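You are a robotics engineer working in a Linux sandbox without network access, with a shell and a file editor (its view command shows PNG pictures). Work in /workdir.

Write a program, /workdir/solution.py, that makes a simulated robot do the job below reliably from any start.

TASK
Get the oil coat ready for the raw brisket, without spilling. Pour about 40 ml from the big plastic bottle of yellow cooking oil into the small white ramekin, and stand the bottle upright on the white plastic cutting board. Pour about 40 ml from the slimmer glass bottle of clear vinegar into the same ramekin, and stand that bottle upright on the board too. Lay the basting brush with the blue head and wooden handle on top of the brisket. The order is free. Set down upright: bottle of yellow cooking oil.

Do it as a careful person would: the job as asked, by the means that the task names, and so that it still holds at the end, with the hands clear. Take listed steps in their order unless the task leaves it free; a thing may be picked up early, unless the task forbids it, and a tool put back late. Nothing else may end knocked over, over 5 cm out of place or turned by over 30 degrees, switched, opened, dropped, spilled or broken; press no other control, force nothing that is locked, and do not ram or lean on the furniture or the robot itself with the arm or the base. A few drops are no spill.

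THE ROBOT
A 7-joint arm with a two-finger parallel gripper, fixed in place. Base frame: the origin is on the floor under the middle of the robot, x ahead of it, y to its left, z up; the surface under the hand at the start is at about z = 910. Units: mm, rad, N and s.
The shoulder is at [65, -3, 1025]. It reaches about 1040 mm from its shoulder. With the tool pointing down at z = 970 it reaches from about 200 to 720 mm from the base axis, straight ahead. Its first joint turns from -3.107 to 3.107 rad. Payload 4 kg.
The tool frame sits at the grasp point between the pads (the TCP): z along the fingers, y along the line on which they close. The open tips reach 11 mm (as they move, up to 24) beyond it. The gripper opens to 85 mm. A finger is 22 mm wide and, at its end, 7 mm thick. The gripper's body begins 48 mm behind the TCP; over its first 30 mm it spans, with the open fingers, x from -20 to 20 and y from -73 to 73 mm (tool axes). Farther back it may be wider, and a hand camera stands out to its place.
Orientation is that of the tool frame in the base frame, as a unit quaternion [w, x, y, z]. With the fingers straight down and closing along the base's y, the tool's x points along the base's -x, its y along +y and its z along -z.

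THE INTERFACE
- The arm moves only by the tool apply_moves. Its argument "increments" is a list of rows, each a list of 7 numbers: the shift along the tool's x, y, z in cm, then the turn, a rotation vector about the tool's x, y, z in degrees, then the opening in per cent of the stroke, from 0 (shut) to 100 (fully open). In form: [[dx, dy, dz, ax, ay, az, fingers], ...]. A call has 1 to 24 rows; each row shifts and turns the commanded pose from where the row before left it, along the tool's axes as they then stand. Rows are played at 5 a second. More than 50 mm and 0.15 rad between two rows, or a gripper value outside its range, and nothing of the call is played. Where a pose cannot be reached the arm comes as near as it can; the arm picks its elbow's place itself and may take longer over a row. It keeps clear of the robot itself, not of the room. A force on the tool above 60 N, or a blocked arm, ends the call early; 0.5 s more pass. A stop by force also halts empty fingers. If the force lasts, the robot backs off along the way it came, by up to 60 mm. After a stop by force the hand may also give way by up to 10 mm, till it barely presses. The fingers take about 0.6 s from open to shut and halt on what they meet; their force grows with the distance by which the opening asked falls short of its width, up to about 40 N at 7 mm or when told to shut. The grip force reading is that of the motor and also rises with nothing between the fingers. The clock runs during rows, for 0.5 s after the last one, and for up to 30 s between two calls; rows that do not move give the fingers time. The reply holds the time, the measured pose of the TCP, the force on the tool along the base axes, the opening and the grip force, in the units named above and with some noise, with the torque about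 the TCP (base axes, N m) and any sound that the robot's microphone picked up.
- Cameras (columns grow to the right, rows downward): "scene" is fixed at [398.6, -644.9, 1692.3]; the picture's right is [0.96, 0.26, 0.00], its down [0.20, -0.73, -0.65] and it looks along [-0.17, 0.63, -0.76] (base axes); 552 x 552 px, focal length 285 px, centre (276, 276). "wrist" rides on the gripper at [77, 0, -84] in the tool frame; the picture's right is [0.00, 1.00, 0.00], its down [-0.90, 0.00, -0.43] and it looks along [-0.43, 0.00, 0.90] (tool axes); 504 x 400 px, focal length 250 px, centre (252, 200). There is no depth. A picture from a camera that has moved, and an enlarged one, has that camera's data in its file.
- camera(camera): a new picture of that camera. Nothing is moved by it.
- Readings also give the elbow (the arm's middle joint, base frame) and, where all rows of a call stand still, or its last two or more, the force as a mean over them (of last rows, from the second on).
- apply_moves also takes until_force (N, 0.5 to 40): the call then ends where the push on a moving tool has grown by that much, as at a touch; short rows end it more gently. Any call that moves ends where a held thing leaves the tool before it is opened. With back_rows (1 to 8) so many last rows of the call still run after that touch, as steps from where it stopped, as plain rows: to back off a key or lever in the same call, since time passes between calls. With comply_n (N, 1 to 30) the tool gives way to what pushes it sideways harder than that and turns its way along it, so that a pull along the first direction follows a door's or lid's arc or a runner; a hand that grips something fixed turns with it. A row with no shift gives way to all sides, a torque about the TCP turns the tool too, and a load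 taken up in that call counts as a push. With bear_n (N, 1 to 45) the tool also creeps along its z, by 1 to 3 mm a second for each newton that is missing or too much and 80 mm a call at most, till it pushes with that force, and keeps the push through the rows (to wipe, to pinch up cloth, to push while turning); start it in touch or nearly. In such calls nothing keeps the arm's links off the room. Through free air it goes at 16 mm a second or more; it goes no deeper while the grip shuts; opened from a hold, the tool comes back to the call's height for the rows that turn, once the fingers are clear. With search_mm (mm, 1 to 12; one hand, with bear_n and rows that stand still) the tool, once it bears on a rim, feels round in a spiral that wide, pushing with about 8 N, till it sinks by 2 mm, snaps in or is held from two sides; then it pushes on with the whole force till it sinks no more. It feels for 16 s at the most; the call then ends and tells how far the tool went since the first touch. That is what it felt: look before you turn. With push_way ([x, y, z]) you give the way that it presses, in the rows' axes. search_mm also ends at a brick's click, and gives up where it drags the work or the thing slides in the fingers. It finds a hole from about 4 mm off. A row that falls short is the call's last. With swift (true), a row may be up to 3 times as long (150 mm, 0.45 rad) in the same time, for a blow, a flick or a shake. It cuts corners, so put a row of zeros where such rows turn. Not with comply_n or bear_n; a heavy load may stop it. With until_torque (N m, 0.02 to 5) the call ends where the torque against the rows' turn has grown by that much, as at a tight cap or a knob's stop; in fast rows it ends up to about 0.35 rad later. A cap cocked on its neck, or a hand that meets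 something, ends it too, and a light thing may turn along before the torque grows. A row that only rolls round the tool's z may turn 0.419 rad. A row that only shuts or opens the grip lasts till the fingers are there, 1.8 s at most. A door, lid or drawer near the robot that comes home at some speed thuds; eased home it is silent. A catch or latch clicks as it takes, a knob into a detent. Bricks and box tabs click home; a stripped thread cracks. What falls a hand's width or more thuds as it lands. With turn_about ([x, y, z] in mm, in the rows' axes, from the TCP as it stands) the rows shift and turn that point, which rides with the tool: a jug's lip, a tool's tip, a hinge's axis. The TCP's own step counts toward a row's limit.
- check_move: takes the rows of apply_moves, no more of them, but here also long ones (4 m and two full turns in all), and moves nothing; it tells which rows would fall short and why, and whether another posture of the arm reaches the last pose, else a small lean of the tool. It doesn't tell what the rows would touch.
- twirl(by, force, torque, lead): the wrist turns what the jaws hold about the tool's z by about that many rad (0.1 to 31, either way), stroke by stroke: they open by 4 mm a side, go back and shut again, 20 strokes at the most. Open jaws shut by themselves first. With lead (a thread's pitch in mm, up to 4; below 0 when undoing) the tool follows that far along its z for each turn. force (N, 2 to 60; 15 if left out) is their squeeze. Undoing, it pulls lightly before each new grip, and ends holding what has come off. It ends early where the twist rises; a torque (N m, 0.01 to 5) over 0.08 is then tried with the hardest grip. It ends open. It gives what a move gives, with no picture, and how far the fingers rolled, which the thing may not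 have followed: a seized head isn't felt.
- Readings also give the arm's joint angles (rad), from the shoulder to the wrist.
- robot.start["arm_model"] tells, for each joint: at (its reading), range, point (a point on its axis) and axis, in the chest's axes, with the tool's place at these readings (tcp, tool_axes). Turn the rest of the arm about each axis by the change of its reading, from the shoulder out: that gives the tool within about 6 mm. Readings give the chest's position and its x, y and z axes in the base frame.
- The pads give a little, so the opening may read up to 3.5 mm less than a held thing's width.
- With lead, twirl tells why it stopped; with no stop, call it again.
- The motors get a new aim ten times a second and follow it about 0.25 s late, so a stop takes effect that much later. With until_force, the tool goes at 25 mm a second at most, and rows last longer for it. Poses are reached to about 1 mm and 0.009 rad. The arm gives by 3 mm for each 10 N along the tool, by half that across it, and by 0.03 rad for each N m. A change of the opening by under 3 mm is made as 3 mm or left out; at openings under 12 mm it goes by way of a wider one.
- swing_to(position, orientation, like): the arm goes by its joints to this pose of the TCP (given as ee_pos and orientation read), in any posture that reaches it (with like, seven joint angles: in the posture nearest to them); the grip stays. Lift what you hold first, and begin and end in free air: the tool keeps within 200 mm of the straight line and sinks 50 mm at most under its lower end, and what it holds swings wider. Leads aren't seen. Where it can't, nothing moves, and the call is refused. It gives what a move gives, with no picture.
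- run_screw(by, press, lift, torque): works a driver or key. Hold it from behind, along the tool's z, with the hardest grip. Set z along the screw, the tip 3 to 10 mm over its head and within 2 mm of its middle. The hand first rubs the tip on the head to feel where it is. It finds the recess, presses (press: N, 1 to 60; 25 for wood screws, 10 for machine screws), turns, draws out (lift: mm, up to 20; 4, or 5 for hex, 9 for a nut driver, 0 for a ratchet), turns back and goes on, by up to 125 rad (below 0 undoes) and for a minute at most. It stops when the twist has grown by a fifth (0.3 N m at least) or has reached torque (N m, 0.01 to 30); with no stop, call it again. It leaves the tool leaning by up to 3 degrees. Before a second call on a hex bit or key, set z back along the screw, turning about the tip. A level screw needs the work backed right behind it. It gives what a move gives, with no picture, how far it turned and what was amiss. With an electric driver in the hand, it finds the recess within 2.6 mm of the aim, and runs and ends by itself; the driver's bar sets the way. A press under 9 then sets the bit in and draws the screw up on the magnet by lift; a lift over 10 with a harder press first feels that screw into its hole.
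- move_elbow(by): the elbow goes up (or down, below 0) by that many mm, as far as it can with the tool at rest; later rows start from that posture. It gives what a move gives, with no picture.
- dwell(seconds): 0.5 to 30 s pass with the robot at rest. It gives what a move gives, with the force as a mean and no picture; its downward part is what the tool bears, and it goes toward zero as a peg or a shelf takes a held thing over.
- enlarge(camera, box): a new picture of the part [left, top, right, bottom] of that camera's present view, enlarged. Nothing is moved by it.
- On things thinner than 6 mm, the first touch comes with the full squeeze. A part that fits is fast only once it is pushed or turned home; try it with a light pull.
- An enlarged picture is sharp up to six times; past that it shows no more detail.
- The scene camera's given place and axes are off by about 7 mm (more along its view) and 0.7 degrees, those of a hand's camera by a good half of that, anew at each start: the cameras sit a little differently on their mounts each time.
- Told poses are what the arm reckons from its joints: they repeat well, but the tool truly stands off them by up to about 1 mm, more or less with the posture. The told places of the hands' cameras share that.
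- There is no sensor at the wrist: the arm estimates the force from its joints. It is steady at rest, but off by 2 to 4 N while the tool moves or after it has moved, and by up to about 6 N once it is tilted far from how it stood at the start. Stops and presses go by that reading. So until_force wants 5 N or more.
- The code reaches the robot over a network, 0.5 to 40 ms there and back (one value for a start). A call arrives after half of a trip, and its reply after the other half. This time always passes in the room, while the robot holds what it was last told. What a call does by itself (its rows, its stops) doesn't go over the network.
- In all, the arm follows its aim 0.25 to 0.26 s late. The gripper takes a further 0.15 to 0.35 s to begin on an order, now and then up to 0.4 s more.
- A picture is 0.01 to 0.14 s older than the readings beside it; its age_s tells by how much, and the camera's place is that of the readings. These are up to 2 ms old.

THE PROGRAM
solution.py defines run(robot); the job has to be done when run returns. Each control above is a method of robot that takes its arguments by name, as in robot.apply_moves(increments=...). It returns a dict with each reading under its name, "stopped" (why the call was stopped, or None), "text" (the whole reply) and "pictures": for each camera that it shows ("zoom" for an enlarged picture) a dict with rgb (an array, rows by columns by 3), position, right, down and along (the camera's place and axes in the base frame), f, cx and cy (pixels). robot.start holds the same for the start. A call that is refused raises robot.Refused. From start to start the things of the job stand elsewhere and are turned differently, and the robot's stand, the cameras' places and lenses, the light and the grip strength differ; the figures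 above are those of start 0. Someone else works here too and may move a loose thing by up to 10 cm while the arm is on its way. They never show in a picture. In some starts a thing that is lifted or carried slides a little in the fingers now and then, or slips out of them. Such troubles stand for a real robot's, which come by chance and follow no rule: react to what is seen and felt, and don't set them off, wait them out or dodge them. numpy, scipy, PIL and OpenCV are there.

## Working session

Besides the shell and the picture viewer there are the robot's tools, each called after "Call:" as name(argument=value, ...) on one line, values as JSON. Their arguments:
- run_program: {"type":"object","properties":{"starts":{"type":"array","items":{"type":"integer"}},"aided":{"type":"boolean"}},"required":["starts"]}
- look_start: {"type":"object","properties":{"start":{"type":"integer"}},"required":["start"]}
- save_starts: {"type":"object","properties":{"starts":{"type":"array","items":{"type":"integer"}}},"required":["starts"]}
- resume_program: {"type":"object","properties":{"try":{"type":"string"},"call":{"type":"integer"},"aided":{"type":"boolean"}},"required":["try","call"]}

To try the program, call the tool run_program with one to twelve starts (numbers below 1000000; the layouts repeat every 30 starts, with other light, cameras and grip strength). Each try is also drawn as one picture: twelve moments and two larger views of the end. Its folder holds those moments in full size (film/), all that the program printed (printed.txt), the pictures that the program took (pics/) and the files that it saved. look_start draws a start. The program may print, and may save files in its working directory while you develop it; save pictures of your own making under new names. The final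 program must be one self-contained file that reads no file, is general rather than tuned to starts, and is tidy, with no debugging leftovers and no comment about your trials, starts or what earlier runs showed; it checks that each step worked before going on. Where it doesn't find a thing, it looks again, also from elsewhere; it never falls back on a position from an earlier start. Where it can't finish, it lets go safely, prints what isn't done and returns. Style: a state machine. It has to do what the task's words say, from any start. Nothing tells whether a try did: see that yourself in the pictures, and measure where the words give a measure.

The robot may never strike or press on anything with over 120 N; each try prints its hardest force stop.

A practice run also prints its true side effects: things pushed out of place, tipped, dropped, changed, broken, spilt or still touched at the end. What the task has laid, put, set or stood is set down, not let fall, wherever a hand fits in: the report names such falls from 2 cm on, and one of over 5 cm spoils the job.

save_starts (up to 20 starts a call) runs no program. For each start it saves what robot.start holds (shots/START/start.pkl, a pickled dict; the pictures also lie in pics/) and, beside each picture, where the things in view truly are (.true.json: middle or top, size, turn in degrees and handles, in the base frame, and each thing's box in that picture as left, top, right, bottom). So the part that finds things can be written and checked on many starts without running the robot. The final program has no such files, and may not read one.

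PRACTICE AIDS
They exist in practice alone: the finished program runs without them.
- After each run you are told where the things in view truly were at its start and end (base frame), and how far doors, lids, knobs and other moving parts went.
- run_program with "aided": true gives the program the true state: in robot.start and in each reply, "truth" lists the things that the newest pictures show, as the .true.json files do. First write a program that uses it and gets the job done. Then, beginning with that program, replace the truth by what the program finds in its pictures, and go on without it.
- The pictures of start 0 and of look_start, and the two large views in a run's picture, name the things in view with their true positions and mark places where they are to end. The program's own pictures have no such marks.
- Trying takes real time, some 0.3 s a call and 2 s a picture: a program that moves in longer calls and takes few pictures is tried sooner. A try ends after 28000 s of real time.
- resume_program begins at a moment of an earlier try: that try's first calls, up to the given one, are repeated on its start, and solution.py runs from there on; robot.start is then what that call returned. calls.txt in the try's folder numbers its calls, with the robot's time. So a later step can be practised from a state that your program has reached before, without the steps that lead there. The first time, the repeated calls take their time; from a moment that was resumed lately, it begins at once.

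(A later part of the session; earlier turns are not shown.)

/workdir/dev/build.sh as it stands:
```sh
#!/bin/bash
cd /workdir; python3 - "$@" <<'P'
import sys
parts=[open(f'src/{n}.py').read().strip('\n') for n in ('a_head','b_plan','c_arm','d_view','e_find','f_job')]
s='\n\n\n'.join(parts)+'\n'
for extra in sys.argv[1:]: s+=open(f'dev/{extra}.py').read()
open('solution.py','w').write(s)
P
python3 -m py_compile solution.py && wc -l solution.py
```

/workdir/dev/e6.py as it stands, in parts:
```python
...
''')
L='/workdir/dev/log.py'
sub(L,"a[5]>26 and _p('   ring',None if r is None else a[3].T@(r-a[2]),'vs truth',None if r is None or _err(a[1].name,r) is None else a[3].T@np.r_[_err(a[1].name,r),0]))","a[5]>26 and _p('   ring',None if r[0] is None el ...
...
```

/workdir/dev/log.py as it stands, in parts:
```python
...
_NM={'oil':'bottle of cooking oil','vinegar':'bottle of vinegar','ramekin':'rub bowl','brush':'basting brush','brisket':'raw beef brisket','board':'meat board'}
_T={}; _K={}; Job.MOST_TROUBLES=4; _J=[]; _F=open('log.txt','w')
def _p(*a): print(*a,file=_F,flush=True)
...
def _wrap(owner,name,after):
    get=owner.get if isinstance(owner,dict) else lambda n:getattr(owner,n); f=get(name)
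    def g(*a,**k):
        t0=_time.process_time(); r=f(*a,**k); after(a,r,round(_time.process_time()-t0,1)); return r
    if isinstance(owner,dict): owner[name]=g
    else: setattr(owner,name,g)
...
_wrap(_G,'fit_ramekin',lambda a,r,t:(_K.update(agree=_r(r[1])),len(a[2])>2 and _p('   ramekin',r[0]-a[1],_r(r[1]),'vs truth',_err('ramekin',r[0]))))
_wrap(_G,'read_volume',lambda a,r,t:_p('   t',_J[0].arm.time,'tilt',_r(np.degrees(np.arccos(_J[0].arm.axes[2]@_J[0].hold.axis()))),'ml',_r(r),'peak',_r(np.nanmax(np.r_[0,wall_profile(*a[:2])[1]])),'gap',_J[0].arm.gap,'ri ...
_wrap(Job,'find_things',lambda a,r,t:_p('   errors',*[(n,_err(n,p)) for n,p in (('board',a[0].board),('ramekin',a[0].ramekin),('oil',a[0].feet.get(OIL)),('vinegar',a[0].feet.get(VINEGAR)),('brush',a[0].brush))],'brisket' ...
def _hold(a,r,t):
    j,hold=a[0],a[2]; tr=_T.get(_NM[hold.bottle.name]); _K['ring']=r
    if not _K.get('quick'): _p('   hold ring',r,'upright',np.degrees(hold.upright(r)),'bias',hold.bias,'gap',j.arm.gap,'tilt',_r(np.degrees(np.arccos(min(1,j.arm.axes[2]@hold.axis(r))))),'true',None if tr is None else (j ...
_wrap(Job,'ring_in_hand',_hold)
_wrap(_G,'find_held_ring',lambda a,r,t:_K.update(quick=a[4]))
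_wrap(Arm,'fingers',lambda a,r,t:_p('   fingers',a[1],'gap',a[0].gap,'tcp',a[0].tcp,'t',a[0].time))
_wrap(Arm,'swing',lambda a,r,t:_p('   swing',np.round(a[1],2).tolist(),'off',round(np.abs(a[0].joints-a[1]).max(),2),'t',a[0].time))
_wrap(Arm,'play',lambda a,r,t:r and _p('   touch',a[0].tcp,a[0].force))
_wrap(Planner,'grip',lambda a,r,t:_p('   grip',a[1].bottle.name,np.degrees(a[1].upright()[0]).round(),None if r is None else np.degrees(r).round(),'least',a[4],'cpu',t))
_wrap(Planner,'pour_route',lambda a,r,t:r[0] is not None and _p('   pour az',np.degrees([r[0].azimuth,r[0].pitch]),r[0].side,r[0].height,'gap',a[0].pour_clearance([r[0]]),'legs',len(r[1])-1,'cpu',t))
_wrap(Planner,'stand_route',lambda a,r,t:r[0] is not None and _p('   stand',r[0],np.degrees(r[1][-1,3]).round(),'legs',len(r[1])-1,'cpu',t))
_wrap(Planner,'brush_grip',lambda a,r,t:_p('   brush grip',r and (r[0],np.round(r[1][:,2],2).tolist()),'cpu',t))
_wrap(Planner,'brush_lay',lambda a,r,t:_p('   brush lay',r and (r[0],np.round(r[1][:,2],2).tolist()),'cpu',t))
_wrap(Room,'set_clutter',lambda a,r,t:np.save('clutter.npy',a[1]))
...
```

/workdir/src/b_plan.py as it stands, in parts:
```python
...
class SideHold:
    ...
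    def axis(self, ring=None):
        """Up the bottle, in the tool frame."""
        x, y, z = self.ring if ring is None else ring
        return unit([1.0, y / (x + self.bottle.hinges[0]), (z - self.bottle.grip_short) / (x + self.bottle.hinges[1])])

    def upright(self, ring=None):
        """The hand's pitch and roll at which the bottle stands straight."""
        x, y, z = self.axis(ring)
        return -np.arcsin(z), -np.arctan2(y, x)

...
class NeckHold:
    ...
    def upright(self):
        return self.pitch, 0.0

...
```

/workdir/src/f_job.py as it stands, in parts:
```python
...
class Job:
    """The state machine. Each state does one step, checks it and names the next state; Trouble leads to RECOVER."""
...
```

```bash
cd /workdir; cat src/e_find*
```

```text
# ---------------------------------------------------------------- finding things

def hide_fingers(view):
    """Marks where the open gripper may stand in a wrist picture as not valid."""
    outline = np.array([(74, 20), (125, 20), (190, 90), (300, 140), (300, 300), (0, 300), (0, 135), (102, 135),
                        (100, 115), (74, 80)])
    for side in (-1, 1):
        cv2.fillPoly(view.valid, [(view.centre + outline * [side, 1] * view.f / 250).astype(np.int32)], 0)
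    return view


def white_balance(views):
    """Channel gains that make the bright, colourless things (board, ramekin, paper) a light grey."""
    pixels = np.concatenate([view.rgb[::3, ::3][view.valid[::3, ::3] > 0] for view in views])
    low = pixels.min(1)
    bright = pixels[(low > np.percentile(low, 96)) & (low > 0.75 * pixels.max(1))]
    return 200 / np.median(bright, axis=0)


def ramp(value, low, high):
    return np.clip((value - low) / (high - low), 0, 1)


def lightness(rgb):
    return rgb.min(-1) / 200


def white(rgb):
    return ramp(rgb.min(-1), 70, 130) * ramp(rgb.min(-1) / (rgb.max(-1) + 1), 0.72, 0.85)


def yellow(rgb):
    red, green, blue = np.moveaxis(rgb, -1, 0)
    return ramp(green - blue, 15, 95) * ramp(green / (red + 1), 0.78, 0.88)


def dark_green(rgb):
    red, green, blue = np.moveaxis(rgb + 8, -1, 0)
    return ramp(green / red, 1.0, 1.25) * ramp(blue / green, 1.15, 0.98) * ramp(green, 170, 120)


def blue(rgb):
    return ramp((rgb[..., 2] - np.maximum(rgb[..., 0], rgb[..., 1])) / (rgb[..., 2] + 30), 0.0, 0.25)


def ring_colour(rgb, bottle):
    return dark_green(rgb) if bottle is OIL else blue(rgb) * ramp(rgb[..., 1], 190, 150)


def wood(rgb):
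    red, green, blue = np.moveaxis(rgb, -1, 0)
    return ramp(red - blue, 12, 50) * ramp(green / (red + 1), 0.6, 0.7) * ramp(green / (red + 1), 0.93, 0.87)


def meat(rgb):
    red, green, blue = np.moveaxis(rgb, -1, 0)
    return ramp(red - green, 8, 20) * ramp(red - green - 2.5 * (green - blue), -5, 5) * ramp(green / (red + 1), 0.25, 0.35)


def box(length, width, middle=0.0):
    return lambda u, v: (np.abs(u - middle) < length / 2) & (np.abs(v) < width / 2)


def ring(inner, outer):
    return lambda u, v: (np.hypot(u, v) >= inner) & (np.hypot(u, v) < outer)


class Chart:
    """The counter seen from above, put together from several views. Arrays are indexed by x, then y."""

    def __init__(self, views, cell, corner=Room.CORNER[:2], size=np.multiply(Room.SHAPE[:2], Room.CELL)):
        self.views, self.cell, self.corner = views, cell, np.asarray(corner)
        self.shape = tuple(int(side / cell) for side in size)

    def mean(self, colour, height):
        """A colour score on a level plane, averaged over the views; what only few of them see counts less."""
        grid = np.array([[0, self.cell, self.corner[0]], [self.cell, 0, self.corner[1]], [0, 0, 1]])
        total = 0.0
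        for view in self.views:
            layers = np.dstack([colour(view.rgb) * view.valid, view.valid]).astype(np.float32)
            total += cv2.warpPerspective(layers, view.homography(COUNTER + height) @ grid, self.shape[::-1],
                                         flags=cv2.INTER_LINEAR | cv2.WARP_INVERSE_MAP)
        return total[..., 0] / (total[..., 1] + 0.7)

    def places(self):
        return self.corner + self.cell * np.moveaxis(np.indices(self.shape), 0, -1)

    def contrast(self, scores, inside, around, reach, yaw=0.0):
        """At each place, the mean score inside a pattern less that around it."""
        steps = np.arange(-(reach // self.cell), reach // self.cell + 1) * self.cell
        u, v, _ = np.moveaxis(np.stack(np.meshgrid(steps, steps, 0, indexing="ij"), -1)[:, :, 0] @ turn(2, yaw), -1, 0)
        plus = inside(u, v)
        minus = around(u, v) & ~plus
        return cv2.filter2D(scores, -1, plus / plus.sum() - minus / minus.sum(), borderType=cv2.BORDER_CONSTANT)

    def best(self, match, yaws=(0.0,)):
        """(x, y, yaw) where match(yaw) is highest, and that value."""
        peaks = []
        for yaw in yaws:
            scores = match(yaw)
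            peaks.append((scores.max(), *(self.corner + self.cell * np.array(np.unravel_index(scores.argmax(), self.shape))), yaw))
        score, *pose = max(peaks)
        return np.array(pose), score


def rounded_box(x, y, yaw, length, width, corner, heights):
    """Points round a level box with rounded corners, at each of the heights."""
    angles = (np.arange(24) + 0.5) * np.pi / 12
    rim = np.sign(heading(angles)) * [length / 2 - corner, width / 2 - corner, 0] + corner * heading(angles)
    return np.vstack([rim @ turn(2, yaw).T + [x, y, z] for z in heights])


def board_shape(x, y, yaw, bleed):
    return rounded_box(x, y, yaw, BOARD_SIZE[0] + 2 * bleed, BOARD_SIZE[1] + 2 * bleed, 15.0,
                       (COUNTER + 3, COUNTER + BOARD_THICKNESS - 1))


def ramekin_shape(x, y, z, bleed=0.0):
    return np.vstack([circle((x, y), radius + bleed, z + height, 60)
                      for radius, height in ((44.5, 43), (44, 45), (42.3, 46), (41, 1))])


def find_board(views):
    chart = Chart(views, 6.0)
    scores = chart.mean(white, BOARD_THICKNESS)
    return chart.best(lambda yaw: chart.contrast(scores, box(*BOARD_SIZE), box(*(BOARD_SIZE + 60)), 280, yaw),
                      np.radians(np.arange(0, 180, 3)))


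def find_ramekin(views):
    chart = Chart(views, 3.0)
    scores = chart.mean(white, RAMEKIN_HEIGHT - 3)
    return chart.best(lambda _: chart.contrast(scores, ring(35, 44), ring(50, 64), 66))


def calibrate(views, board, ramekin):
    """Fits the wrist camera's mount to the outlines of the board and the ramekin, whose sizes and heights are known."""
    images = [lightness(view.rgb) for view in views]

    def model(params):
        for view in views:
            view.set_mount(params[:6])
        shapes = board_shape(*params[6:9], params[11]), ramekin_shape(*params[9:11], COUNTER, params[12])
        return [(view, image, shape) for view, image in zip(views, images) for shape in shapes]

    spread = np.array([3, 3, 5, 0.005, 0.005, 0.005, 10, 10, 0.05, 10, 10, 1, 1])
    params, agree = fit_outlines(model, np.r_[np.zeros(6), board, ramekin[:2], 1.0, 1.0], spread, (18, 9, 5, 3), 0.1)
    model(params)
    return params[:6], params[6:9], params[9:11], agree


def best_foot(chart, board, match):
    """The foot on the counter or the board where match(height of the foot) is highest, and that value."""
    scores = np.where(on_board(board, chart.places()), match(BOARD_THICKNESS), match(0.0))
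    (x, y, _), score = chart.best(lambda _: scores)
    return np.array([x, y, COUNTER + BOARD_THICKNESS * on_board(board, np.array([x, y]))]), score


def find_vinegar(views, board):
    """The foot of the standing vinegar bottle, by the blue ring on its neck; and how sure it is."""
    chart = Chart(views, 2.5)

    def match(base):
        neck = chart.mean(blue, base + VINEGAR.ring_height)
        return np.minimum(chart.contrast(neck, ring(12, 17), ring(0, 9), 18),
                          chart.contrast(neck, ring(12, 17), ring(20, 28), 30))

    return best_foot(chart, board, match)


def find_oil(views, board):
    """The foot of the standing oil bottle, by the green ring over the yellow oil; and how sure it is."""
    chart = Chart(views, 2.5)

    def match(base):
        neck = chart.contrast(chart.mean(dark_green, base + OIL.ring_height), ring(0, 15), ring(20, 30), 32)
        return np.minimum(neck, chart.contrast(chart.mean(yellow, base + 22), ring(0, 42), ring(65, 85), 86))

    return best_foot(chart, board, match)


def fit_oil(views, foot):
    """The foot and the turn of the square oil bottle, from the outline of the oil in it."""
    images = [yellow(view.rgb) for view in views]

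    def model(params):
        x, y, yaw, width, depth = params
        points = rounded_box(x, y, yaw, width, width, 20.0, (foot[2] + 4, foot[2] + depth))
        return [(view, image, points) for view, image in zip(views, images)]

    fits = [fit_outlines(model, [*foot[:2], yaw, 90.0, 40.0], np.array([4, 4, 0.5, 4, 15]), (14, 7, 4), 0.1)
            for yaw in np.radians([0, 30, 60])]
    x, y, yaw = max(fits, key=lambda fit: fit[1])[0][:3]
    return np.array([x, y, foot[2]]), yaw


def find_brush(chart, height, yaws):
    """(x, y, yaw) of the brush's middle, the yaw pointing to its head; and how sure it is."""
    head, handle = chart.mean(blue, height), chart.mean(wood, height)

    def match(yaw):
        blues = chart.contrast(head, box(54, 32, 74), box(82, 60, 74), 125, yaw)
        woods = chart.contrast(handle, box(150, 14, -29), box(174, 44, -29), 125, yaw)
        return np.sqrt(np.maximum(blues, 0) * np.maximum(woods, 0))

    return chart.best(match, yaws)


def brush_lies_at(views, place, z):
    """Whether the brush's blue head and its handle show about a place on a raised surface."""
    chart = Chart(views, 2.0, place[:2] - 220, (440, 440))
    brush, score = find_brush(chart, z - COUNTER + 8, np.radians(np.arange(0, 360, 4)))
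    return score > 0.2 and np.linalg.norm(brush[:2] - place[:2]) < 70


def meat_share(view, place, z):
    """How much of the surface about a place looks like meat."""
    patch = np.array([*place[:2], z]) + np.stack(np.meshgrid(*[np.arange(-50.0, 51, 2)] * 2, 0), -1)[:, :, 0]
    return np.nan_to_num(view.sample(meat(view.rgb), view.project(patch))).mean()


def find_brisket(views):
    """(x, y, yaw) of the middle and long axis of the brisket's top, and how sure it is."""
    chart = Chart(views, 5.0)
    scores = chart.mean(meat, 38.0)
    (x, y, _), score = chart.best(lambda _: chart.contrast(scores, ring(0, 85), ring(170, 220), 220))
    parts, _ = ndimage.label(ndimage.binary_opening(ndimage.binary_closing(scores > 0.5 * score, iterations=4), iterations=4))
    places = chart.places()
    near = parts[np.hypot(places[..., 0] - x, places[..., 1] - y) < 40].max()
    if near == 0:
        return np.array([x, y, 0.0]), 0.0
    places = places[ndimage.binary_fill_holes(parts == near)]
    axis = np.linalg.eigh(np.cov(places.T))[1][:, 1]
    return np.array([*places.mean(0), np.arctan2(axis[1], axis[0])]), score


def sweep_heights(view, others):
    """At half size, the height of what each pixel shows: that of the level plane on which other views agree best."""
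    def features(view):
        tone, valid = (cv2.resize(image, None, fx=0.5, fy=0.5, interpolation=cv2.INTER_AREA)
                       for image in (np.log(view.rgb + 12), view.valid))
        return np.dstack([tone - 0.7 * cv2.GaussianBlur(tone, (0, 0), 3), valid])

    halve = np.array([[0.5, 0, -0.25], [0, 0.5, -0.25], [0, 0, 1]])
    above = view.position[2] - COUNTER
    heights = np.r_[-COUNTER, -600, -400, -250, -150, -90, -50, -22, above * (1 - 0.981 ** np.arange(52))]
    own, theirs = features(view), [features(other) for other in others]
    costs = []
    for height in heights:
        back = np.linalg.inv(halve @ view.homography(COUNTER + height))
        best = second = 1.0
        for other, image in zip(others, theirs):
            warped = cv2.warpPerspective(image, halve @ other.homography(COUNTER + height) @ back, own.shape[1::-1],
                                         flags=cv2.INTER_LINEAR | cv2.WARP_INVERSE_MAP)
            unlike = cv2.transform(cv2.absdiff(warped, own), np.array([[1, 1, 1, 30]]) / 3)
            unlike = cv2.GaussianBlur(np.minimum(unlike, 0.15), (0, 0), 1.4)
            best, second = np.minimum(best, unlike), np.minimum(second, np.maximum(best, unlike))
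        costs.append((best + second) / 2 + 0.004 * (abs(height) > 15))
    costs = np.array(costs)
    found, least = heights[costs.argmin(0)], costs.min(0)
    higher = np.where(heights[:, None, None] > np.maximum(found, 0) + 40, costs, 1).min(0)
    dark = cv2.resize(lightness(view.rgb), own.shape[1::-1], interpolation=cv2.INTER_AREA) < 0.4
    sure = (least < 0.13) & (own[..., 3] > 0.99) & (dark | (higher > least + 0.013))
    return np.where(sure, found, np.nan).astype(np.float32)


def map_clutter(views, things, board, shoulder):
    """The height of what stands on each cell of the counter, leaving out the things whose shapes are known."""
    chart = Chart(views, Room.CELL)
    grid = np.array([[0, Room.CELL, chart.corner[0]], [Room.CELL, 0, chart.corner[1]], [0, 0, 1]])
    halve = np.array([[0.5, 0, -0.25], [0, 0.5, -0.25], [0, 0, 1]])
    levels = (np.arange(38) + 0.5) * Room.CELL
    solid = np.zeros((len(levels), *chart.shape))
    for view in views:
        apart = np.array([np.linalg.norm(other.position - view.position) for other in views])
        heights = sweep_heights(view, [views[index] for index in np.argsort(apart) if apart[index] > 60][:6])
        for tiers in things.values():
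            points = np.vstack([circle((x, y), radius + 4, z, 12) for x, y, radius, top in tiers for z in (COUNTER, top)])
            if view.depth(points).min() > 15:
                cv2.fillConvexPoly(heights, cv2.convexHull((view.project(points) / 2).astype(np.int32)), np.nan)
        for votes, level in zip(solid, levels):
            seen = cv2.warpPerspective(heights, halve @ view.homography(COUNTER + level) @ grid, chart.shape[::-1],
                                       flags=cv2.INTER_NEAREST | cv2.WARP_INVERSE_MAP, borderValue=np.nan)
            votes += np.where(seen < level, -1, 1.5 * (seen < level + 45))
    places = chart.places()
    open_air = on_board(board, places) | (np.linalg.norm(places - shoulder[:2], axis=-1) < 260)
    for (x, y, radius, _), *_ in things.values():
        open_air |= np.linalg.norm(places - [x, y], axis=-1) < radius + 25
    solid += np.where(open_air, -1.0, 0.25)
    heights = Room.CELL * np.concatenate([0 * solid[:1], np.cumsum(solid, axis=0)]).argmax(0)
    return ndimage.median_filter(heights, 3)


def surface_height(views, place):
    """The height of a patterned surface about a place: that at which the views' pictures of it are most alike."""
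    patch = np.array([*place[:2], 0.0]) + np.stack(np.meshgrid(*[np.arange(-24.0, 25, 3)] * 2, 0), -1)[:, :, 0]
    images = [cv2.GaussianBlur(view.rgb.mean(2), (0, 0), 0.8) for view in views]
    heights, alike = COUNTER + np.arange(10.0, 90.0), []
    seeing = [(view, image) for view, image in zip(views, images) if all(
        np.isfinite(view.sample(image, view.project(patch + z * UP))).all() for z in heights[[0, -1]])]
    if len(seeing) < 2:
        return None
    for z in heights:
        looks = [view.sample(image, view.project(patch + z * UP)) for view, image in seeing]
        alike.append(np.corrcoef([(look - cv2.GaussianBlur(look, (0, 0), 3)).ravel() for look in looks]).mean())
    return heights[np.argmax(alike)]


# ---------------------------------------------------------------- close looks

def find_ring(view, bottle, centre, axes, normal, reach):
    """The middle of a bottle's ring on a plane through its expected place, and how well it matches at that size.

    The axes have x up the bottle. Only the ring's near side is matched, as its top may mirror the light.
    """
    radius, width = bottle.ring_size
    middle, scale = view.project(centre), view.f / view.depth(centre)
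    half = int(1.8 * radius * scale)
    _, across, along = (view.position - centre) @ axes
    angles = np.arctan2(across, along) + np.linspace(-1.4, 2 * np.pi - 1.4, 36, endpoint=False)
    lower, upper = (np.int32(16 * (view.project(centre + (radius * heading(angles)[:, ::-1] + [x, 0, 0]) @ axes.T)
                                   - middle + half)) for x in (-width / 2, width / 2))
    band, whole = np.zeros((2, 2 * half + 1, 2 * half + 1), np.uint8)
    cv2.fillPoly(band, [np.vstack([lower[:17], upper[16::-1]])], 1, shift=4)
    cv2.fillConvexPoly(whole, cv2.convexHull(np.vstack([lower, upper])), 1, shift=4)
    around = cv2.dilate(whole, None, iterations=int(3 * scale)) - whole
    row = np.ones((1, 2 * int(3 * scale) + 1), np.uint8)
    parts = np.array([band, band & cv2.dilate(around, row), around, around & cv2.dilate(band, row)])
    pattern = np.tensordot([0.6, 0.4, -1.0, -0.5] / (parts.sum((1, 2)) + 1), parts, 1)
    scores = cv2.filter2D(ring_colour(view.rgb, bottle), -1, pattern, borderType=cv2.BORDER_CONSTANT)
    pixels = np.moveaxis(np.indices(scores.shape)[::-1], 0, -1) + 0.5
    scores[np.linalg.norm(pixels - middle, axis=-1) > reach * scale] = 0
    if scores.max() < 0.15:
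        return None, 0.0
    near = np.linalg.norm(pixels - pixels.reshape(-1, 2)[scores.argmax()], axis=-1) < 6 * scale
    weights = np.maximum(scores - 0.85 * scores.max(), 0) * near
    ray = view.rays(np.tensordot(weights, pixels) / weights.sum())
    return view.position + ray * ((centre - view.position) @ normal) / (ray @ normal), scores.max()


def find_held_ring(view, hold, tcp, axes):
    """Where the ring of a held bottle shows clearly in the tool frame, or None. Its size tells how near it is.

    Each search has a reach across the line of sight and shifts along it, and starts from the last result.
    """
    ring = hold.ring
    for reach, shifts in ((38, range(-36, 31, 6)), (6, range(-8, 9, 2))):
        sight = unit(ring + hold.bias - (view.position - tcp) @ axes)
        trials = [ring + shift * sight for shift in shifts]
        finds = [find_ring(view, hold.bottle, tcp + axes @ (trial + hold.bias), axes @ hold.frame(trial), view.axes[2], reach)
                 for trial in trials if -42 < trial[2] - hold.bottle.grip_short < 9]
        best = max([score for _, score in finds], default=0)
        if best == 0:
            return None
        places, weights = zip(*[(place, score - 0.96 * best) for place, score in finds if score > 0.96 * best])
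        ring = (np.average(places, axis=0, weights=weights) - tcp) @ axes - hold.bias
    return ring if best > 0.4 else None


def ring_likeness(view, hold, tcp, axes):
    """How much the held bottle's ring, or what shows of it, looks as when it was last placed (0 to 1)."""
    centre = tcp + axes @ (hold.ring + hold.bias)
    offsets = (np.moveaxis(np.indices(view.valid.shape)[::-1], 0, -1) - view.project(centre)) * [1, 1.6]
    near = np.linalg.norm(offsets, axis=-1) < 26 * view.f / view.depth(centre)
    now, before = (ring_colour(each.rgb[near], hold.bottle) for each in (view, hold.view))
    return (2 * np.minimum(now, before).sum() + 150) / (now.sum() + before.sum() + 150)


def fit_ramekin(view, guess, reaches):
    """The middle of the ramekin's foot near a guess, and how well its outline shows."""
    image = np.log(view.rgb.min(2) + 10)
    return fit_outlines(lambda foot: [(view, image, ramekin_shape(*foot))], guess, np.array([8.0, 8.0, 2.0]), reaches, 0.15)


def inner_wall(view, foot, image, heights):
    """An image's values round the ramekin's inner wall, a row for each height; NaN where it is not seen."""
    wall = foot + RAMEKIN_BORE * heading(np.radians(np.arange(0.0, 360.0, 1.5))) + heights[:, None, None] * UP
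    sight = view.position - wall
    at_rim = wall + sight * ((foot[2] + RAMEKIN_HEIGHT - wall[..., 2]) / sight[..., 2])[..., None]
    values = view.sample(image, view.project(wall))
    values[(np.linalg.norm((at_rim - foot)[..., :2], axis=-1) > RAMEKIN_BORE - 1) | (view.depth(wall) < 15)] = np.nan
    return values


def oil_shows(view, foot):
    """Whether a stream or a pool of oil shows in the ramekin."""
    return np.sum(inner_wall(view, foot, yellow(view.rgb), np.arange(1.0, 44.0)) > 0.35) > 15


def wall_profile(view, foot):
    """For heights on the ramekin's inner wall, how clearly a liquid ends there (0 to 1; NaN where it is not seen).

    Under oil the wall looks yellow or olive, and under vinegar a little bluish.
    """
    heights = np.arange(3.0, 36.0, 0.25)
    dryness = inner_wall(view, foot, np.log(view.rgb + 5) @ np.float32([4, -4, 0.6]), heights)
    rise = np.ma.masked_invalid(np.clip((dryness[12:] - dryness[:-12]) / 0.3, -0.33, 1))
    profile = ndimage.gaussian_filter1d(rise.mean(1).filled(0), 1.5)
    return heights[6:-6], np.where(rise.count(1) >= 10, profile, np.nan)


def read_volume(view, foot, last):
    """The ml in the ramekin, which were `last` a moment ago; None where the level does not show."""
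    heights, profile = wall_profile(view, foot)
    volumes = ML_PER_MM * (heights - RAMEKIN_FLOOR)
    edges = np.nan_to_num(profile) * (volumes > last - 20) * (volumes < last + 45)
    if edges.max() < (0.3 if last >= 8 or oil_shows(view, foot) else 0.7):
        return 0.0 if last < 8 and np.isfinite(profile[volumes > 15]).all() else None
    parts, count = ndimage.label(edges > max(0.29, 0.55 * edges.max()))
    top = parts == count
    return max(0.0, np.average(volumes[top], weights=edges[top] - 0.25))
```

```bash
cd /workdir; sed -n 1,280p src/f_job*
```

```text
# ---------------------------------------------------------------- the job

class State(Enum):
    SURVEY = auto()
    CHOOSE = auto()
    GRASP = auto()
    POUR = auto()
    STAND = auto()
    PICK_BRUSH = auto()
    LAY_BRUSH = auto()
    RECOVER = auto()
    FINISH = auto()


def survey_states(shoulder, round_number):
    """Hand states on two arcs from which the wrist camera overlooks the counter; each round stands a little aside."""
    aside = round_number % 3
    arcs = []
    for radius, z, pitch, azimuths, skew in ((350, 1390, 41, np.linspace(75, -90, 12), 40),
                                             (380, 1370, 60, np.linspace(-45, 45, 8), np.linspace(-30, 20, 8))):
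        azimuths = azimuths - 5 * aside
        xy = shoulder[:2] + (radius + 10 * aside) * heading(np.radians(azimuths))[:, :2]
        arcs.append(np.column_stack(np.broadcast_arrays(*xy.T, z - 8 * aside, *np.radians(
            np.broadcast_arrays(azimuths + skew, pitch, 0)))))
    return np.vstack(arcs)


class Job:
    """The state machine. Each state does one step, checks it and names the next state; Trouble leads to RECOVER."""
    MOST_TROUBLES = 12
    MOST_ATTEMPTS = 5
    RUN_ON = 2.0, 0.35      # what still runs after the order to tip back: ml, and seconds' worth of the flow

    def __init__(self, robot):
        self.robot = robot
        self.kin = Kinematics(robot.start)
        self.room = Room(self.kin)
        self.planner = Planner(self.kin, self.room)
        self.arm = Arm(robot, self.kin)
        self.mount, self.balance = np.zeros(6), np.ones(3)
        self.views, self.surveys, self.fresh, self.mapped = [], 0, False, False
        self.board = self.ramekin = self.brisket = self.brush = self.faces = None
        self.feet, self.poured, self.brush_laid = {}, {OIL: 0.0, VINEGAR: 0.0}, False
        self.level, self.base = 0.0, {OIL: 0.0}
        self.plan, self.hold, self.brush_held = None, None, None
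        self.troubles, self.attempts, self.in_doubt = 0, Counter(), False

    def run(self):
        steps = {State.SURVEY: self.survey, State.CHOOSE: self.choose, State.GRASP: self.grasp, State.POUR: self.pour,
                 State.STAND: self.stand, State.PICK_BRUSH: self.pick_brush, State.LAY_BRUSH: self.lay_brush,
                 State.RECOVER: self.recover}
        state = State.SURVEY
        while state is not State.FINISH:
            try:
                state = steps[state]()
            except (Trouble, self.robot.Refused) as trouble:
                print(f"{state.name}: {trouble}")
                self.troubles, self.in_doubt = self.troubles + 1, True
                if isinstance(trouble, Lost):
                    self.hold, self.brush_held, self.attempts["set down"] = None, None, 0
                if isinstance(trouble, Slid) and state is State.POUR:
                    self.planner.slides[self.hold.bottle] += 1
                state = State.RECOVER if self.troubles < self.MOST_TROUBLES + 8 else State.FINISH
        self.finish()

    # ------------------------------------------------------------ helpers

    def look(self):
        return View(self.robot.camera(camera="wrist")["pictures"]["wrist"], self.mount, self.balance)

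    def swing(self, joints, spheres):
        route = self.planner.swing_route(self.arm.joints, joints, spheres)
        if route is None:
            raise Trouble("no free way for the arm")
        for posture in route[1:]:
            self.arm.swing(posture)

    def move(self, *states, **options):
        return self.arm.glide(np.vstack([self.arm.state(), *states]), **options)

    def place_bottle(self, bottle, foot):
        self.feet[bottle] = foot
        self.room.set_thing(bottle.name, foot, bottle.tiers)

    def place_ramekin(self, foot):
        self.ramekin = foot
        self.room.set_thing("ramekin", foot, [(RAMEKIN_RADIUS, RAMEKIN_HEIGHT)])

    def support(self, place):
        return COUNTER + BOARD_THICKNESS * on_board(self.board, place[:2])

    def needs_pour(self, bottle):
        return self.poured[bottle] < DOSE_ML - 6

    def stands_on_board(self, bottle):
        return bottle in self.feet and on_board(self.board, self.feet[bottle][:2], bottle.tiers[0][0] - 10)

    def open_work(self):
        work = [f"pour the {bottle.name}" for bottle in (OIL, VINEGAR) if self.needs_pour(bottle)]
        work += [f"stand the {bottle.name} on the board" for bottle in (OIL, VINEGAR) if not self.stands_on_board(bottle)]
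        return work + ["lay the brush on the brisket"] * (not self.brush_laid)

    # ------------------------------------------------------------ looking round and choosing

    def survey(self):
        """Looks over the counter and finds the things anew."""
        if not self.surveys:
            self.arm.shift(max(0, COUNTER + 352 - self.arm.tcp[2]) * UP, step=30)
            near = np.linalg.norm(Chart([], Room.CELL).places() - self.kin.shoulder[:2], axis=-1) < 200
            self.room.set_clutter(np.where(near, 0.0, 330.0))
        states = survey_states(self.kin.shoulder, self.surveys)
        self.surveys += 1
        postures = self.kin.inverse(*poses_of(states), 1)
        self.swing(postures[0], hand_spheres(STROKE))
        pictures = [self.look().picture]
        for posture in postures[1:]:
            self.arm.swing(posture)
            pictures.append(self.look().picture)
        self.balance = white_balance([hide_fingers(View(picture)) for picture in pictures])
        self.views = [hide_fingers(View(picture, self.mount, self.balance)) for picture in pictures]
        self.find_things()
        self.fresh, self.mapped, self.in_doubt = True, False, False
        return State.CHOOSE

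    def find_things(self):
        views = self.views
        (board, board_score), (ramekin, ramekin_score) = find_board(views), find_ramekin(views)
        if board_score < 0.35 or ramekin_score < 0.25:
            raise Trouble("the board or the ramekin is not in sight")
        self.mount, self.board, ramekin, agree = calibrate(views, board, ramekin)
        if agree < 0.5:
            raise Trouble("the outlines of the board and the ramekin are not clear")
        self.feet, self.room.things = {}, {}
        self.place_ramekin(np.array([*ramekin, COUNTER]))
        foot, score = find_vinegar(views, self.board)
        if score > 0.15:
            self.place_bottle(VINEGAR, foot)
        foot, score = find_oil(views, self.board)
        if score > 0.22:
            foot, self.faces = fit_oil(views, foot)
            self.place_bottle(OIL, foot)
        brisket, score = find_brisket(views)
        top = surface_height(views, brisket) if score > 0.4 else None
        self.brisket = None if top is None else (brisket, top)
        self.brush_laid = top is not None and brush_lies_at(views, brisket, top)
        brush, score = find_brush(Chart(views, 3.0), 10.0, np.radians(np.arange(0, 360, 5)))
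        self.brush = brush if score > 0.25 else None

    def grip(self, hold, most_cost):
        """The azimuth from which a bottle can be taken in a hold, to pour from it or to move it; or None."""
        bottle = hold.bottle
        if bottle not in self.feet or self.attempts[bottle] >= self.MOST_ATTEMPTS:
            return None
        onward = self.spots(bottle) if isinstance(hold, NeckHold) else self.ramekin
        return self.planner.grip(hold, self.feet[bottle], self.faces if bottle is OIL else None, most_cost, onward)

    def bottle_choices(self):
        """(hold, most cost) in order of preference: pour with ample room, else first make room by moving a bottle."""
        moving = [VINEGAR, OIL]
        bottle = next((bottle for bottle in (OIL, VINEGAR) if self.needs_pour(bottle)), None)
        if bottle is not None:
            yield SideHold(bottle), Planner.EASY
            other = VINEGAR if bottle is OIL else OIL
            with self.room.supposing(other.name, None, None):
                moving = [bottle, other] if self.grip(SideHold(bottle), Planner.EASY) is None else [other, bottle]
        necks = [NeckHold(each, *slant) for each in moving for slant in NeckHold.SLANTS]
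        yield from [(hold, Planner.EASY) for hold in necks if not self.stands_on_board(hold.bottle)]
        if bottle is not None:
            yield SideHold(bottle), np.inf
            yield from [(hold, Planner.EASY) for hold in necks]

    def choose(self):
        """Picks the next step that has room: the oil, the vinegar, then the brush."""
        if self.fresh and not self.open_work() or self.troubles >= self.MOST_TROUBLES:
            return State.FINISH
        if not self.mapped:
            self.room.set_clutter(map_clutter(self.views, self.room.things, self.board, self.kin.shoulder))
            self.mapped = True
        if len(self.feet) == 2 or self.troubles > 1:
            for hold, most_cost in self.bottle_choices():
                azimuth = self.grip(hold, most_cost)
                if azimuth is not None:
                    self.plan = hold, azimuth
                    return State.GRASP
            if not (self.brush_laid or self.brush is None or self.brisket is None
                    or self.attempts["brush"] >= self.MOST_ATTEMPTS):
                return State.PICK_BRUSH
        if not self.fresh:
            return State.SURVEY
        self.attempts["look again"] += 1
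        if self.attempts["look again"] > 3:
            return State.FINISH
        raise Trouble("something is not in sight or cannot be got at")

    # ------------------------------------------------------------ the bottles

    def sight_bottle(self, bottle, foot, from_above):
        """A line on which the foot of a standing bottle lies, going by its ring; it must be about where it was."""
        centre, upright = foot + bottle.ring_height * UP, hand_axes(self.arm.state()[3])
        view = hide_fingers(self.look()) if from_above else self.look()
        ring, _ = find_ring(view, bottle, centre, upright, UP if from_above else upright[:, 2], 30.0)
        if ring is None or np.linalg.norm(ring - centre) > 22:
            raise Trouble(f"the {bottle.name} does not stand where it was expected")
        return view.position - bottle.ring_height * UP, unit(ring - view.position)

    def ring_in_hand(self, view):
        """Where the held bottle's ring now is in the tool frame."""
        hold, arm = self.hold, self.arm
        if arm.gap < 10:
            raise Lost(f"the {hold.bottle.name} has left the fingers")
        likeness = ring_likeness(view, hold, arm.tcp, arm.axes)
        ring = find_held_ring(view, hold, arm.tcp, arm.axes) if likeness < 0.75 else None
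        if ring is not None:
            hold.view = view
            return ring
        if likeness < 0.4:
            raise Slid(f"the {hold.bottle.name}'s neck is not where it should be in the hand")
        return hold.ring

    def check_hold(self, view=None):
        """Follows the held bottle by its ring, and objects when it has slid or leans too far."""
        hold = self.hold
        if isinstance(hold, SideHold):
            hold.ring = self.ring_in_hand(view or self.look())
            if np.any(np.abs(hold.upright()) > np.radians([15, 18])):
                raise Slid(f"the {hold.bottle.name} leans in the fingers")
        if self.arm.gap < hold.width - 14:
            raise (Lost if self.arm.gap < 10 else Slid)(f"the {hold.bottle.name} has slid in the fingers")

    def grasp(self):
        """Comes to a bottle, looking at each stage, grips it and lifts it."""
        (hold, azimuth), arm = self.plan, self.arm
        bottle, sideways = hold.bottle, isinstance(hold, SideHold)
        self.attempts[bottle] += 1
        self.fresh, foot = False, self.feet[bottle]
        if bottle is OIL:
            azimuth -= np.clip(wrap(azimuth - self.faces, np.pi / 2), -0.045, 0.045)
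        self.swing(self.planner.joints(hold.approach(foot, azimuth)[0], hold)[0], hand_spheres(STROKE))
        sights, support = [], foot[2]
        for stage in range(1, 4 if sideways else 3):
            sights.append(self.sight_bottle(bottle, foot, from_above=stage == 1 or not sideways))
            foot = meeting_point(sights, support)
            arm.opening = 100 * hold.OPEN_GAP / STROKE
            self.move(hold.approach(foot, azimuth)[stage], step=18)
        self.place_bottle(bottle, np.array([*foot[:2], support]))
        if hold.come_down:
            arm.touch(arm.aim[0] - hold.come_down * UP, -7 * UP, 6, step=3)
        arm.fingers(0)
        if abs(arm.gap - hold.width) > 6:
            raise Trouble(f"the fingers did not close well on the {bottle.name}")
        if sideways:
            hold.ring[0] = lever = foot[2] + bottle.ring_height - arm.tcp[2]
            hold.view = self.look()
            ring = find_held_ring(hold.view, hold, arm.tcp, arm.axes)
            if ring is not None and np.linalg.norm(ring - hold.ring) < 11:
                hold.bias = ring - hold.ring
        self.hold = hold
        arm.shift(Planner.LIFT * UP, step=8)
        try:
            self.check_hold()
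            if sideways and hold.ring[0] < lever - 12:
                raise Slid(f"the {bottle.name} did not come up with the hand")
        except Slid:
            self.touch_down(Planner.LIFT - 10)
            self.hold = None
            raise
        return State.POUR if sideways else State.STAND

    def aim(self, view, reaches, most_shift):
        """Finds the ramekin's foot, as this view has it, close to where it was."""
        foot, agree = fit_ramekin(view, self.ramekin, reaches)
        if agree < 0.5 or np.linalg.norm((foot - self.ramekin)[:2]) > most_shift:
            raise Trouble("the ramekin is not where it was expected")
        return foot

    def bring_over(self, sides=(-1, 1)):
        """Carries the bottle to where a pour with room begins, and gives that pour."""
        pour, route = self.planner.pour_route(self.arm.state(), self.hold, self.planner.pours(self.hold, self.ramekin, sides))
        if pour is None:
            raise Trouble(f"no room to pour the {self.hold.bottle.name}")
```

```bash
cd /workdir; sed -n 281,560p src/f_job*
```

```text
        self.arm.glide(route)
        self.check_hold()
        return pour

    def ease(self, states):
        if self.move(states, step=8, until_force=14):
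            raise Trouble("something is in the way at the ramekin")

    def pour(self):
        """Brings the bottle over the ramekin, aims by the wrist camera, pours the dose and tips the bottle back."""
        pour = self.bring_over()
        if self.planner.pour_clearance([pour])[0] < 5:
            pour = self.bring_over([pour.side])
        way_in = pour.way_in()[:1]
        try:
            self.ease(pour.way_in())
            way_in, view = pour.way_in(), self.look()
            self.check_hold(view)
            rim = self.aim(view, (14, 7, 3, 2), 18) + RAMEKIN_HEIGHT * UP
            pour.target = view.on_plane(view.project(rim), COUNTER + RAMEKIN_HEIGHT) - RAMEKIN_HEIGHT * UP
            self.place_ramekin(pour.target)
            way_in = pour.way_in()
            self.ease(way_in[-1])
            self.dose(pour)
        finally:
            self.move(way_in[::-1], step=20)
        return State.STAND

    def gauge(self, pour, tilt):
        """Tips the bottle to a tilt and looks: the ml in the ramekin or None, and whether the first oil has come."""
        self.arm.play(zip(*poses_of(pour.states(tilt))))
        view, hold = self.look(), pour.hold
        foot = self.aim(view, (5, 2), 12)
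        volume = read_volume(view, foot, self.level)
        if volume is not None:
            self.level = volume
        if np.linalg.norm((self.ring_in_hand(view) - hold.ring) * [1, 1, 0.7]) > 9:
            raise Slid(f"the {hold.bottle.name} has moved in the fingers")
        return volume, hold.bottle is OIL and self.level < 8 and oil_shows(view, foot)

    def settled_level(self, pour, tilt):
        """The ml in the ramekin while nothing runs."""
        volumes = []
        for _ in range(8):
            volume, _ = self.gauge(pour, tilt)
            volumes += [volume] * (volume is not None)
            if len(volumes) == 3:
                self.level = np.median(volumes)
                return self.level
        raise Trouble("the level in the ramekin cannot be read")

    def let_run(self, pour, tilt, goal, running):
        """Tips on in small steps till the level is about to reach the goal or is lost from sight. Gives the last tilt."""
        arm, bottle = self.arm, pour.hold.bottle
        start, pause = self.level, 0
        record = [(arm.time - 1, start), (arm.time, start)]
        while arm.time - record[-1][0] < 2:
            volume, stream = self.gauge(pour, tilt)
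            if volume is not None:
                record.append((arm.time, volume))
                self.poured[bottle] = volume - self.base[bottle]
            flow, level = np.polyfit(*(np.array(record[-3:]) - [arm.time, 0]).T, 1)
            if not running and (stream or level > start + 2.5):
                running, pause = True, 2
            seconds_left = (goal - level - self.RUN_ON[0]) / max(flow, 0.5) - self.RUN_ON[1]
            if running and seconds_left < 0.7:
                time.sleep(max(0.0, seconds_left))
                break
            pause -= 1
            if pause < 0 and volume is not None and flow < 1.0 + (goal - level) / 15:
                tilt += bottle.tilt_steps[running]
                pause = int(running)
            if tilt > bottle.last_tilt:
                raise Trouble(f"no more {bottle.name} comes")
        return tilt

    def dose(self, pour):
        """Pours while watching the level, reads it again at rest, and tops up if need be."""
        bottle = pour.hold.bottle
        tilt = bottle.dry_tilt
        if bottle not in self.base:
            self.base[bottle] = self.settled_level(pour, tilt)
        for attempt in range(4):
            tilt = self.let_run(pour, tilt, self.base[bottle] + DOSE_ML, running=attempt > 0)
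            self.arm.play(zip(*poses_of(pour.states(tilt - 5))))
            self.arm.rest(1.0)
            self.poured[bottle] = self.settled_level(pour, tilt - 5) - self.base[bottle]
            if not self.needs_pour(bottle):
                print(f"poured {self.poured[bottle]:.0f} ml of {bottle.name}")
                return
            tilt -= 1.5
        raise Trouble(f"too little {bottle.name} has come")

    def spots(self, bottle):
        """(cost, foot) of places on the board; best near its ends, off the brush, and leaving room for what is to pour."""
        spots, reach = [], BOARD_SIZE / 2 - bottle.tiers[0][0] - 30
        middle, other = np.array([*self.board[:2], COUNTER + BOARD_THICKNESS]), VINEGAR if bottle is OIL else OIL
        for along, across in product((-1, -0.5, 0, 0.5, 1), (-1, 0, 1)):
            foot = middle + turn(2, self.board[2])[:, :2] @ (reach * [along, across])
            cost = 0.8 * (1 - abs(along)) + 0.2 * abs(across)
            if self.brush is not None and not self.brush_laid:
                cost += max(0, 260 - np.linalg.norm(foot[:2] - self.brush[:2])) / 40
            if self.needs_pour(bottle):
                cost += np.linalg.norm(foot - self.ramekin) / 150 + 5 * (np.linalg.norm(foot - self.feet[bottle]) < 40)
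            if other in self.feet and self.needs_pour(other):
                with self.room.supposing(bottle.name, foot, bottle.tiers):
                    cost += 60 / max(10, self.planner.grip_clearance(SideHold(other), self.feet[other]).max())
            spots.append((cost, foot))
        return spots

    def touch_down(self, expected):
        """Lowers the held bottle till it bears on something, which it should do after the expected distance."""
        start = self.arm.aim
        self.arm.shift((10 - expected) * UP, step=5, until_force=14)
        if not self.arm.touch(start[0] - expected * UP, -30 * UP, 10):
            self.arm.line(*start)
            raise Trouble("the bottle did not touch down")

    def follow_hold(self):
        """Notes how the bottle now sits in the fingers, however badly."""
        try:
            self.check_hold()
        except Slid:
            self.in_doubt = True

    def stand(self):
        """Carries the bottle to the board (or else back), sets it down by touch, lets go and sees that it stands."""
        arm, hold, bottle = self.arm, self.hold, self.hold.bottle
        self.attempts["set down"] += 1
        self.follow_hold()
        for spots in [self.spots(bottle), [(0.0, self.feet[bottle])]][self.attempts["set down"] > 2:]:
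            foot, route = self.planner.stand_route(arm.state(), hold, spots)
            if route is not None:
                break
        else:
            raise Trouble(f"no room to stand the {bottle.name}")
        arm.glide(route)
        azimuth = route[-1, 3]
        for _ in range(3):
            before = np.array(hold.upright())
            self.follow_hold()
            self.move(standing(hold, foot + Planner.LIFT * UP, azimuth), step=10)
            if np.abs(hold.upright() - before).max() < 0.04:
                break
        self.touch_down(Planner.LIFT)
        self.let_go()
        self.place_bottle(bottle, foot)
        arm.shift(Planner.RISE * UP, step=8)
        arm.opening = 100.0
        self.move(hold.approach(foot, azimuth)[0], step=15)
        self.place_bottle(bottle, meeting_point([self.sight_bottle(bottle, foot, from_above=True)], foot[2]))
        if bottle is OIL:
            self.faces = azimuth
        return State.SURVEY if self.in_doubt else State.CHOOSE

    def let_go(self):
        opening = 45.0 if self.hold is None else 100 * self.hold.OPEN_GAP / STROKE
        self.hold, self.brush_held, self.attempts["set down"] = None, None, 0
        self.arm.fingers(opening)

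    # ------------------------------------------------------------ the brush

    def brush_spheres(self):
        """Spheres round the hand and the brush that it holds."""
        (tcp, axes), brush, support = self.brush_held
        points = [*brush[:2], support + 6] + np.linspace(-0.5, 0.5, 7)[:, None] * BRUSH_LENGTH * heading(brush[2])
        return np.vstack([hand_spheres(20.0), np.column_stack([(points - tcp) @ axes, np.full(7, 22.0)])])

    def pick_brush(self):
        """Looks at the brush from just above, pinches its handle and lifts it."""
        arm, brush = self.arm, self.brush
        self.attempts["brush"] += 1
        self.fresh, support = False, self.support(brush)
        grip = self.planner.brush_grip(brush, support, self.board)
        if grip is None:
            raise Trouble("no room to take the brush")
        arm.opening = 100.0
        self.swing(self.planner.top_joints(*grip)[0], hand_spheres(STROKE))
        chart = Chart([hide_fingers(self.look())], 1.0, brush[:2] - 160, (320, 320))
        seen, score = find_brush(chart, support - COUNTER + 9, brush[2] + np.radians(np.arange(-12, 12.5, 1)))
        if score < 0.15 or np.linalg.norm(seen[:2] - brush[:2]) > 15:
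            raise Trouble("the brush does not lie where it was expected")
        spin = turn(2, seen[2] - brush[2])
        tcp, axes = [*seen[:2], 0] + spin @ (grip[0] - [*brush[:2], 0]), spin @ grip[1]
        arm.opening = 42.0
        arm.line(tcp - 0.6 * Planner.HOVER * axes[:, 2], axes)
        arm.line(tcp - 12 * axes[:, 2], axes, step=15)
        arm.touch(tcp, 4 * axes[:, 2], 7)
        arm.line(arm.tcp + 2.5 * UP, axes)
        arm.fingers(0)
        if not 7 < arm.gap < 24:
            raise Trouble("the fingers did not close on the brush's handle")
        self.brush_held = arm.aim, seen, support
        arm.shift(15 * UP, step=8)
        arm.line(tcp - Planner.HOVER * axes[:, 2], axes)
        if arm.gap < 7:
            raise Lost("the brush did not come along")
        return State.LAY_BRUSH

    def lay_brush(self):
        """Brings the brush over the brisket, lowers it to just above the meat and lets go."""
        arm, (brisket, top) = self.arm, self.brisket
        self.attempts["set down"] += 1
        lay = self.planner.brush_lay(*self.brush_held, brisket, top + 4, arm.joints)
        if self.attempts["set down"] > 2:
            lay = self.brush_held[0]
        if lay is None:
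            raise Trouble("no room to lay the brush down")
        tcp, axes = lay
        self.swing(self.planner.top_joints(tcp, axes)[0], self.brush_spheres())
        if arm.gap < 7:
            raise Lost("the brush has left the fingers")
        if self.attempts["set down"] <= 2 and meat_share(self.look(), brisket, top) < 0.15:
            raise Trouble("the brisket does not lie where it was expected")
        arm.line(tcp - 15 * axes[:, 2], axes)
        arm.touch(tcp, np.zeros(3), 5)
        self.let_go()
        arm.shift(10 * UP)
        arm.line(tcp - Planner.HOVER * axes[:, 2], axes)
        arm.fingers(100)
        return State.SURVEY

    # ------------------------------------------------------------ when something goes wrong

    def back_out(self):
        """Draws the open hand up and back from whatever is between the fingers, as far as there is room."""
        arm, spheres = self.arm, hand_spheres(STROKE)
        for shift in (36 * UP, -BACK_OFF * arm.axes[:, 2], 80 * UP):
            tcp, axes = arm.aim
            shares = np.linspace(0, 1, 9)
            joints = self.kin.inverse(tcp + shares[:, None] * shift, np.array([axes] * 9), np.sign(arm.joints[5]))
            gaps = self.room.clearance(joints, spheres[spheres[:, 2] < -50])
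            free = np.logical_and.accumulate(gaps >= min(gaps[0] - 1, 10))
            if free[1]:
                arm.shift(shares[free][-1] * shift, step=12)

    def recover(self):
        """Puts down what is held, clears the hand and looks again."""
        if self.hold is not None or self.brush_held is not None:
            if self.attempts["set down"] >= 5:
                return State.FINISH
            return State.STAND if self.hold is not None else State.LAY_BRUSH
        self.arm.fingers(100)
        self.back_out()
        return State.SURVEY if self.troubles < self.MOST_TROUBLES else State.FINISH

    def finish(self):
        """Leaves nothing in the hand, and tells how far the job has got."""
        try:
            if self.hold is not None or self.brush_held is not None:
                if self.hold is not None:
                    self.move([*self.arm.state()[:4], *self.hold.upright()], step=10, until_force=14)
                self.arm.shift((COUNTER - self.arm.tcp[2]) * UP, step=3, until_force=10)
                self.let_go()
                self.back_out()
        except (Trouble, self.robot.Refused) as trouble:
            print(f"FINISH: {trouble}")
        work = self.open_work()
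        print("Not done: " + "; ".join(work) if work else "The job is done.")


def run(robot):
    Job(robot).run()
```

```bash
cd /workdir; python3 - <<'P'
import sys
sys.path.insert(0,'dev'); from ed import *
s=open('dev/log.py').read()
a=s.index('def _hold(a,r,t):'); b=s.index("_wrap(Arm,'fingers'")
s=s[:a]+'''def _hold(a,r,t):
    j=a[0]; hold=j.hold; tr=_T.get(_NM[hold.bottle.name]); _K['ring']=r
    if not _K.get('gauge') or np.any(r!=hold.ring): _p('   hold ring',r,'like',_K.get('like'),'upright',np.degrees(hold.upright(r)),'bias',hold.bias,'gap',j.arm.gap,'tilt',_r(np.degrees(np.arccos(min(1,j.arm.axes[2]@hold.axis(r))))),'true',None if tr is None else (j.arm.axes.T@(tr['c']-j.arm.tcp),tr.get('tilt')),'t',j.arm.time)
_wrap(Job,'ring_in_hand',_hold)
_wrap(_G,'ring_likeness',lambda a,r,t:_K.update(like=_r(r)))
def _gauge(f):
    def g(*a):
        _K['gauge']=True
        try: return f(*a)
        finally: _K['gauge']=False
    return g
Job.gauge=_gauge(Job.gauge)
'''+s[b:]
s=s.replace("'ring',_K['ring'],","'like',_K.get('like'),")
open('dev/log.py','w').write(s)
sub(F,"DOSE_ML - 6","DOSE_ML - 4.5")
P
cat dev/plantest.py; dev/build.sh log
```

```text
exec(open('dev/lay.py').read())
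for s in map(int,sys.argv[1:]):
    j,Rk,o=setup(s); t0=time.process_time(); P=j.planner
    if s>=30:
        rng=np.random.default_rng(s)
        for _ in range(200):
            k=rng.integers(3); d=rng.uniform(40,100)*heading(rng.uniform(0,6.28)); nm=('oil','vinegar','ramekin')[k]; f=(j.feet[OIL],j.feet[VINEGAR],j.ramekin)[k]+d; r=(54,33,44)[k]
            if j.room.distance(np.array([f+90*UP]),[nm])[0]>min(r+10,70) and not on_board(j.board,f[:2],-r) and np.hypot(*f[:2]-kin.shoulder[:2])>220 and all(np.hypot(*(f[:2]-t[0][:2]))>r+t[0][2]+10 for n,t in j.room.things.items() if n!=nm): break
        j.place_ramekin(f) if k==2 else j.place_bottle((OIL,VINEGAR)[k],f)
    out=[]; q=kin.inverse(*poses_of(survey_states(kin.shoulder,0)[-1:]),1)[0]
    for k in range(8):
        nxt=j.choose()
        if nxt is State.GRASP:
            hold,az=j.plan; b=hold.bottle; tp=isinstance(hold,SideHold); j.attempts[b]+=1; ap=hold.approach(j.feet[b],az); stt=raised(ap[-1],30)
            r=P.swing_route(q,P.joints(ap[0],hold)[0],hand_spheres(85)); out+=[f'| {b.name[:3] if tp else b.name[:3].upper()+str(round(np.degrees(hold.pitch)))} sw{None if r is None else len(r)-1} az{np.degrees(az):.0f} g{P.grip_clearance(hold,j.feet[b])[np.argmin(abs(P.AZIMUTHS-az))]:.0f}']
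            if tp:
                pour,route=P.pour_route(stt,hold,P.pours(hold,j.ramekin)); 
                if pour is None: out+=['NOPOUR']
                else: stt=pour.entry(); j.poured[b]=40; out+=[f'P({np.degrees(pour.azimuth):.0f} p{np.degrees(pour.pitch):.0f} h{pour.height:.0f} g{P.pour_clearance([pour])[0]:.0f} z{route[:,2].max()-910:.0f})']
            j.hold=hold; foot,route=P.stand_route(stt,hold,j.spots(b)); j.hold=None
            if foot is None: out+=['NOSTAND']; break
            j.place_bottle(b,foot); out+=['S%d,%d'%tuple((foot[:2]-o)@Rk)+('' if tp else f' z{route[:,2].max()-910-b.ring_height:.0f}')]; q=P.joints(hold.approach(foot,route[-1,3])[0],hold)[0]
            if b is OIL: j.faces=route[-1,3]
        elif nxt is State.PICK_BRUSH:
            g=P.brush_grip(j.brush,910.,j.board)
            if g is None: out+=['NOBRUSH']; break
            q1=P.top_joints(*g)[0]; r=P.swing_route(q,q1,hand_spheres(85)); j.brush_held=(g,j.brush,910.); l=P.brush_lay(*j.brush_held,*j.brisket,q1)
            r2=P.swing_route(q1,P.top_joints(*l)[0],j.brush_spheres()) if l else None
            out+=[f'| br{None if r is None else len(r)-1}/{None if r2 is None else len(r2)-1}']; break
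        else: out+=[nxt]; break
    print(s,*out,'OPEN' if len(j.open_work())>1 else '',round(time.process_time()-t0),flush=True)
1834 solution.py
```

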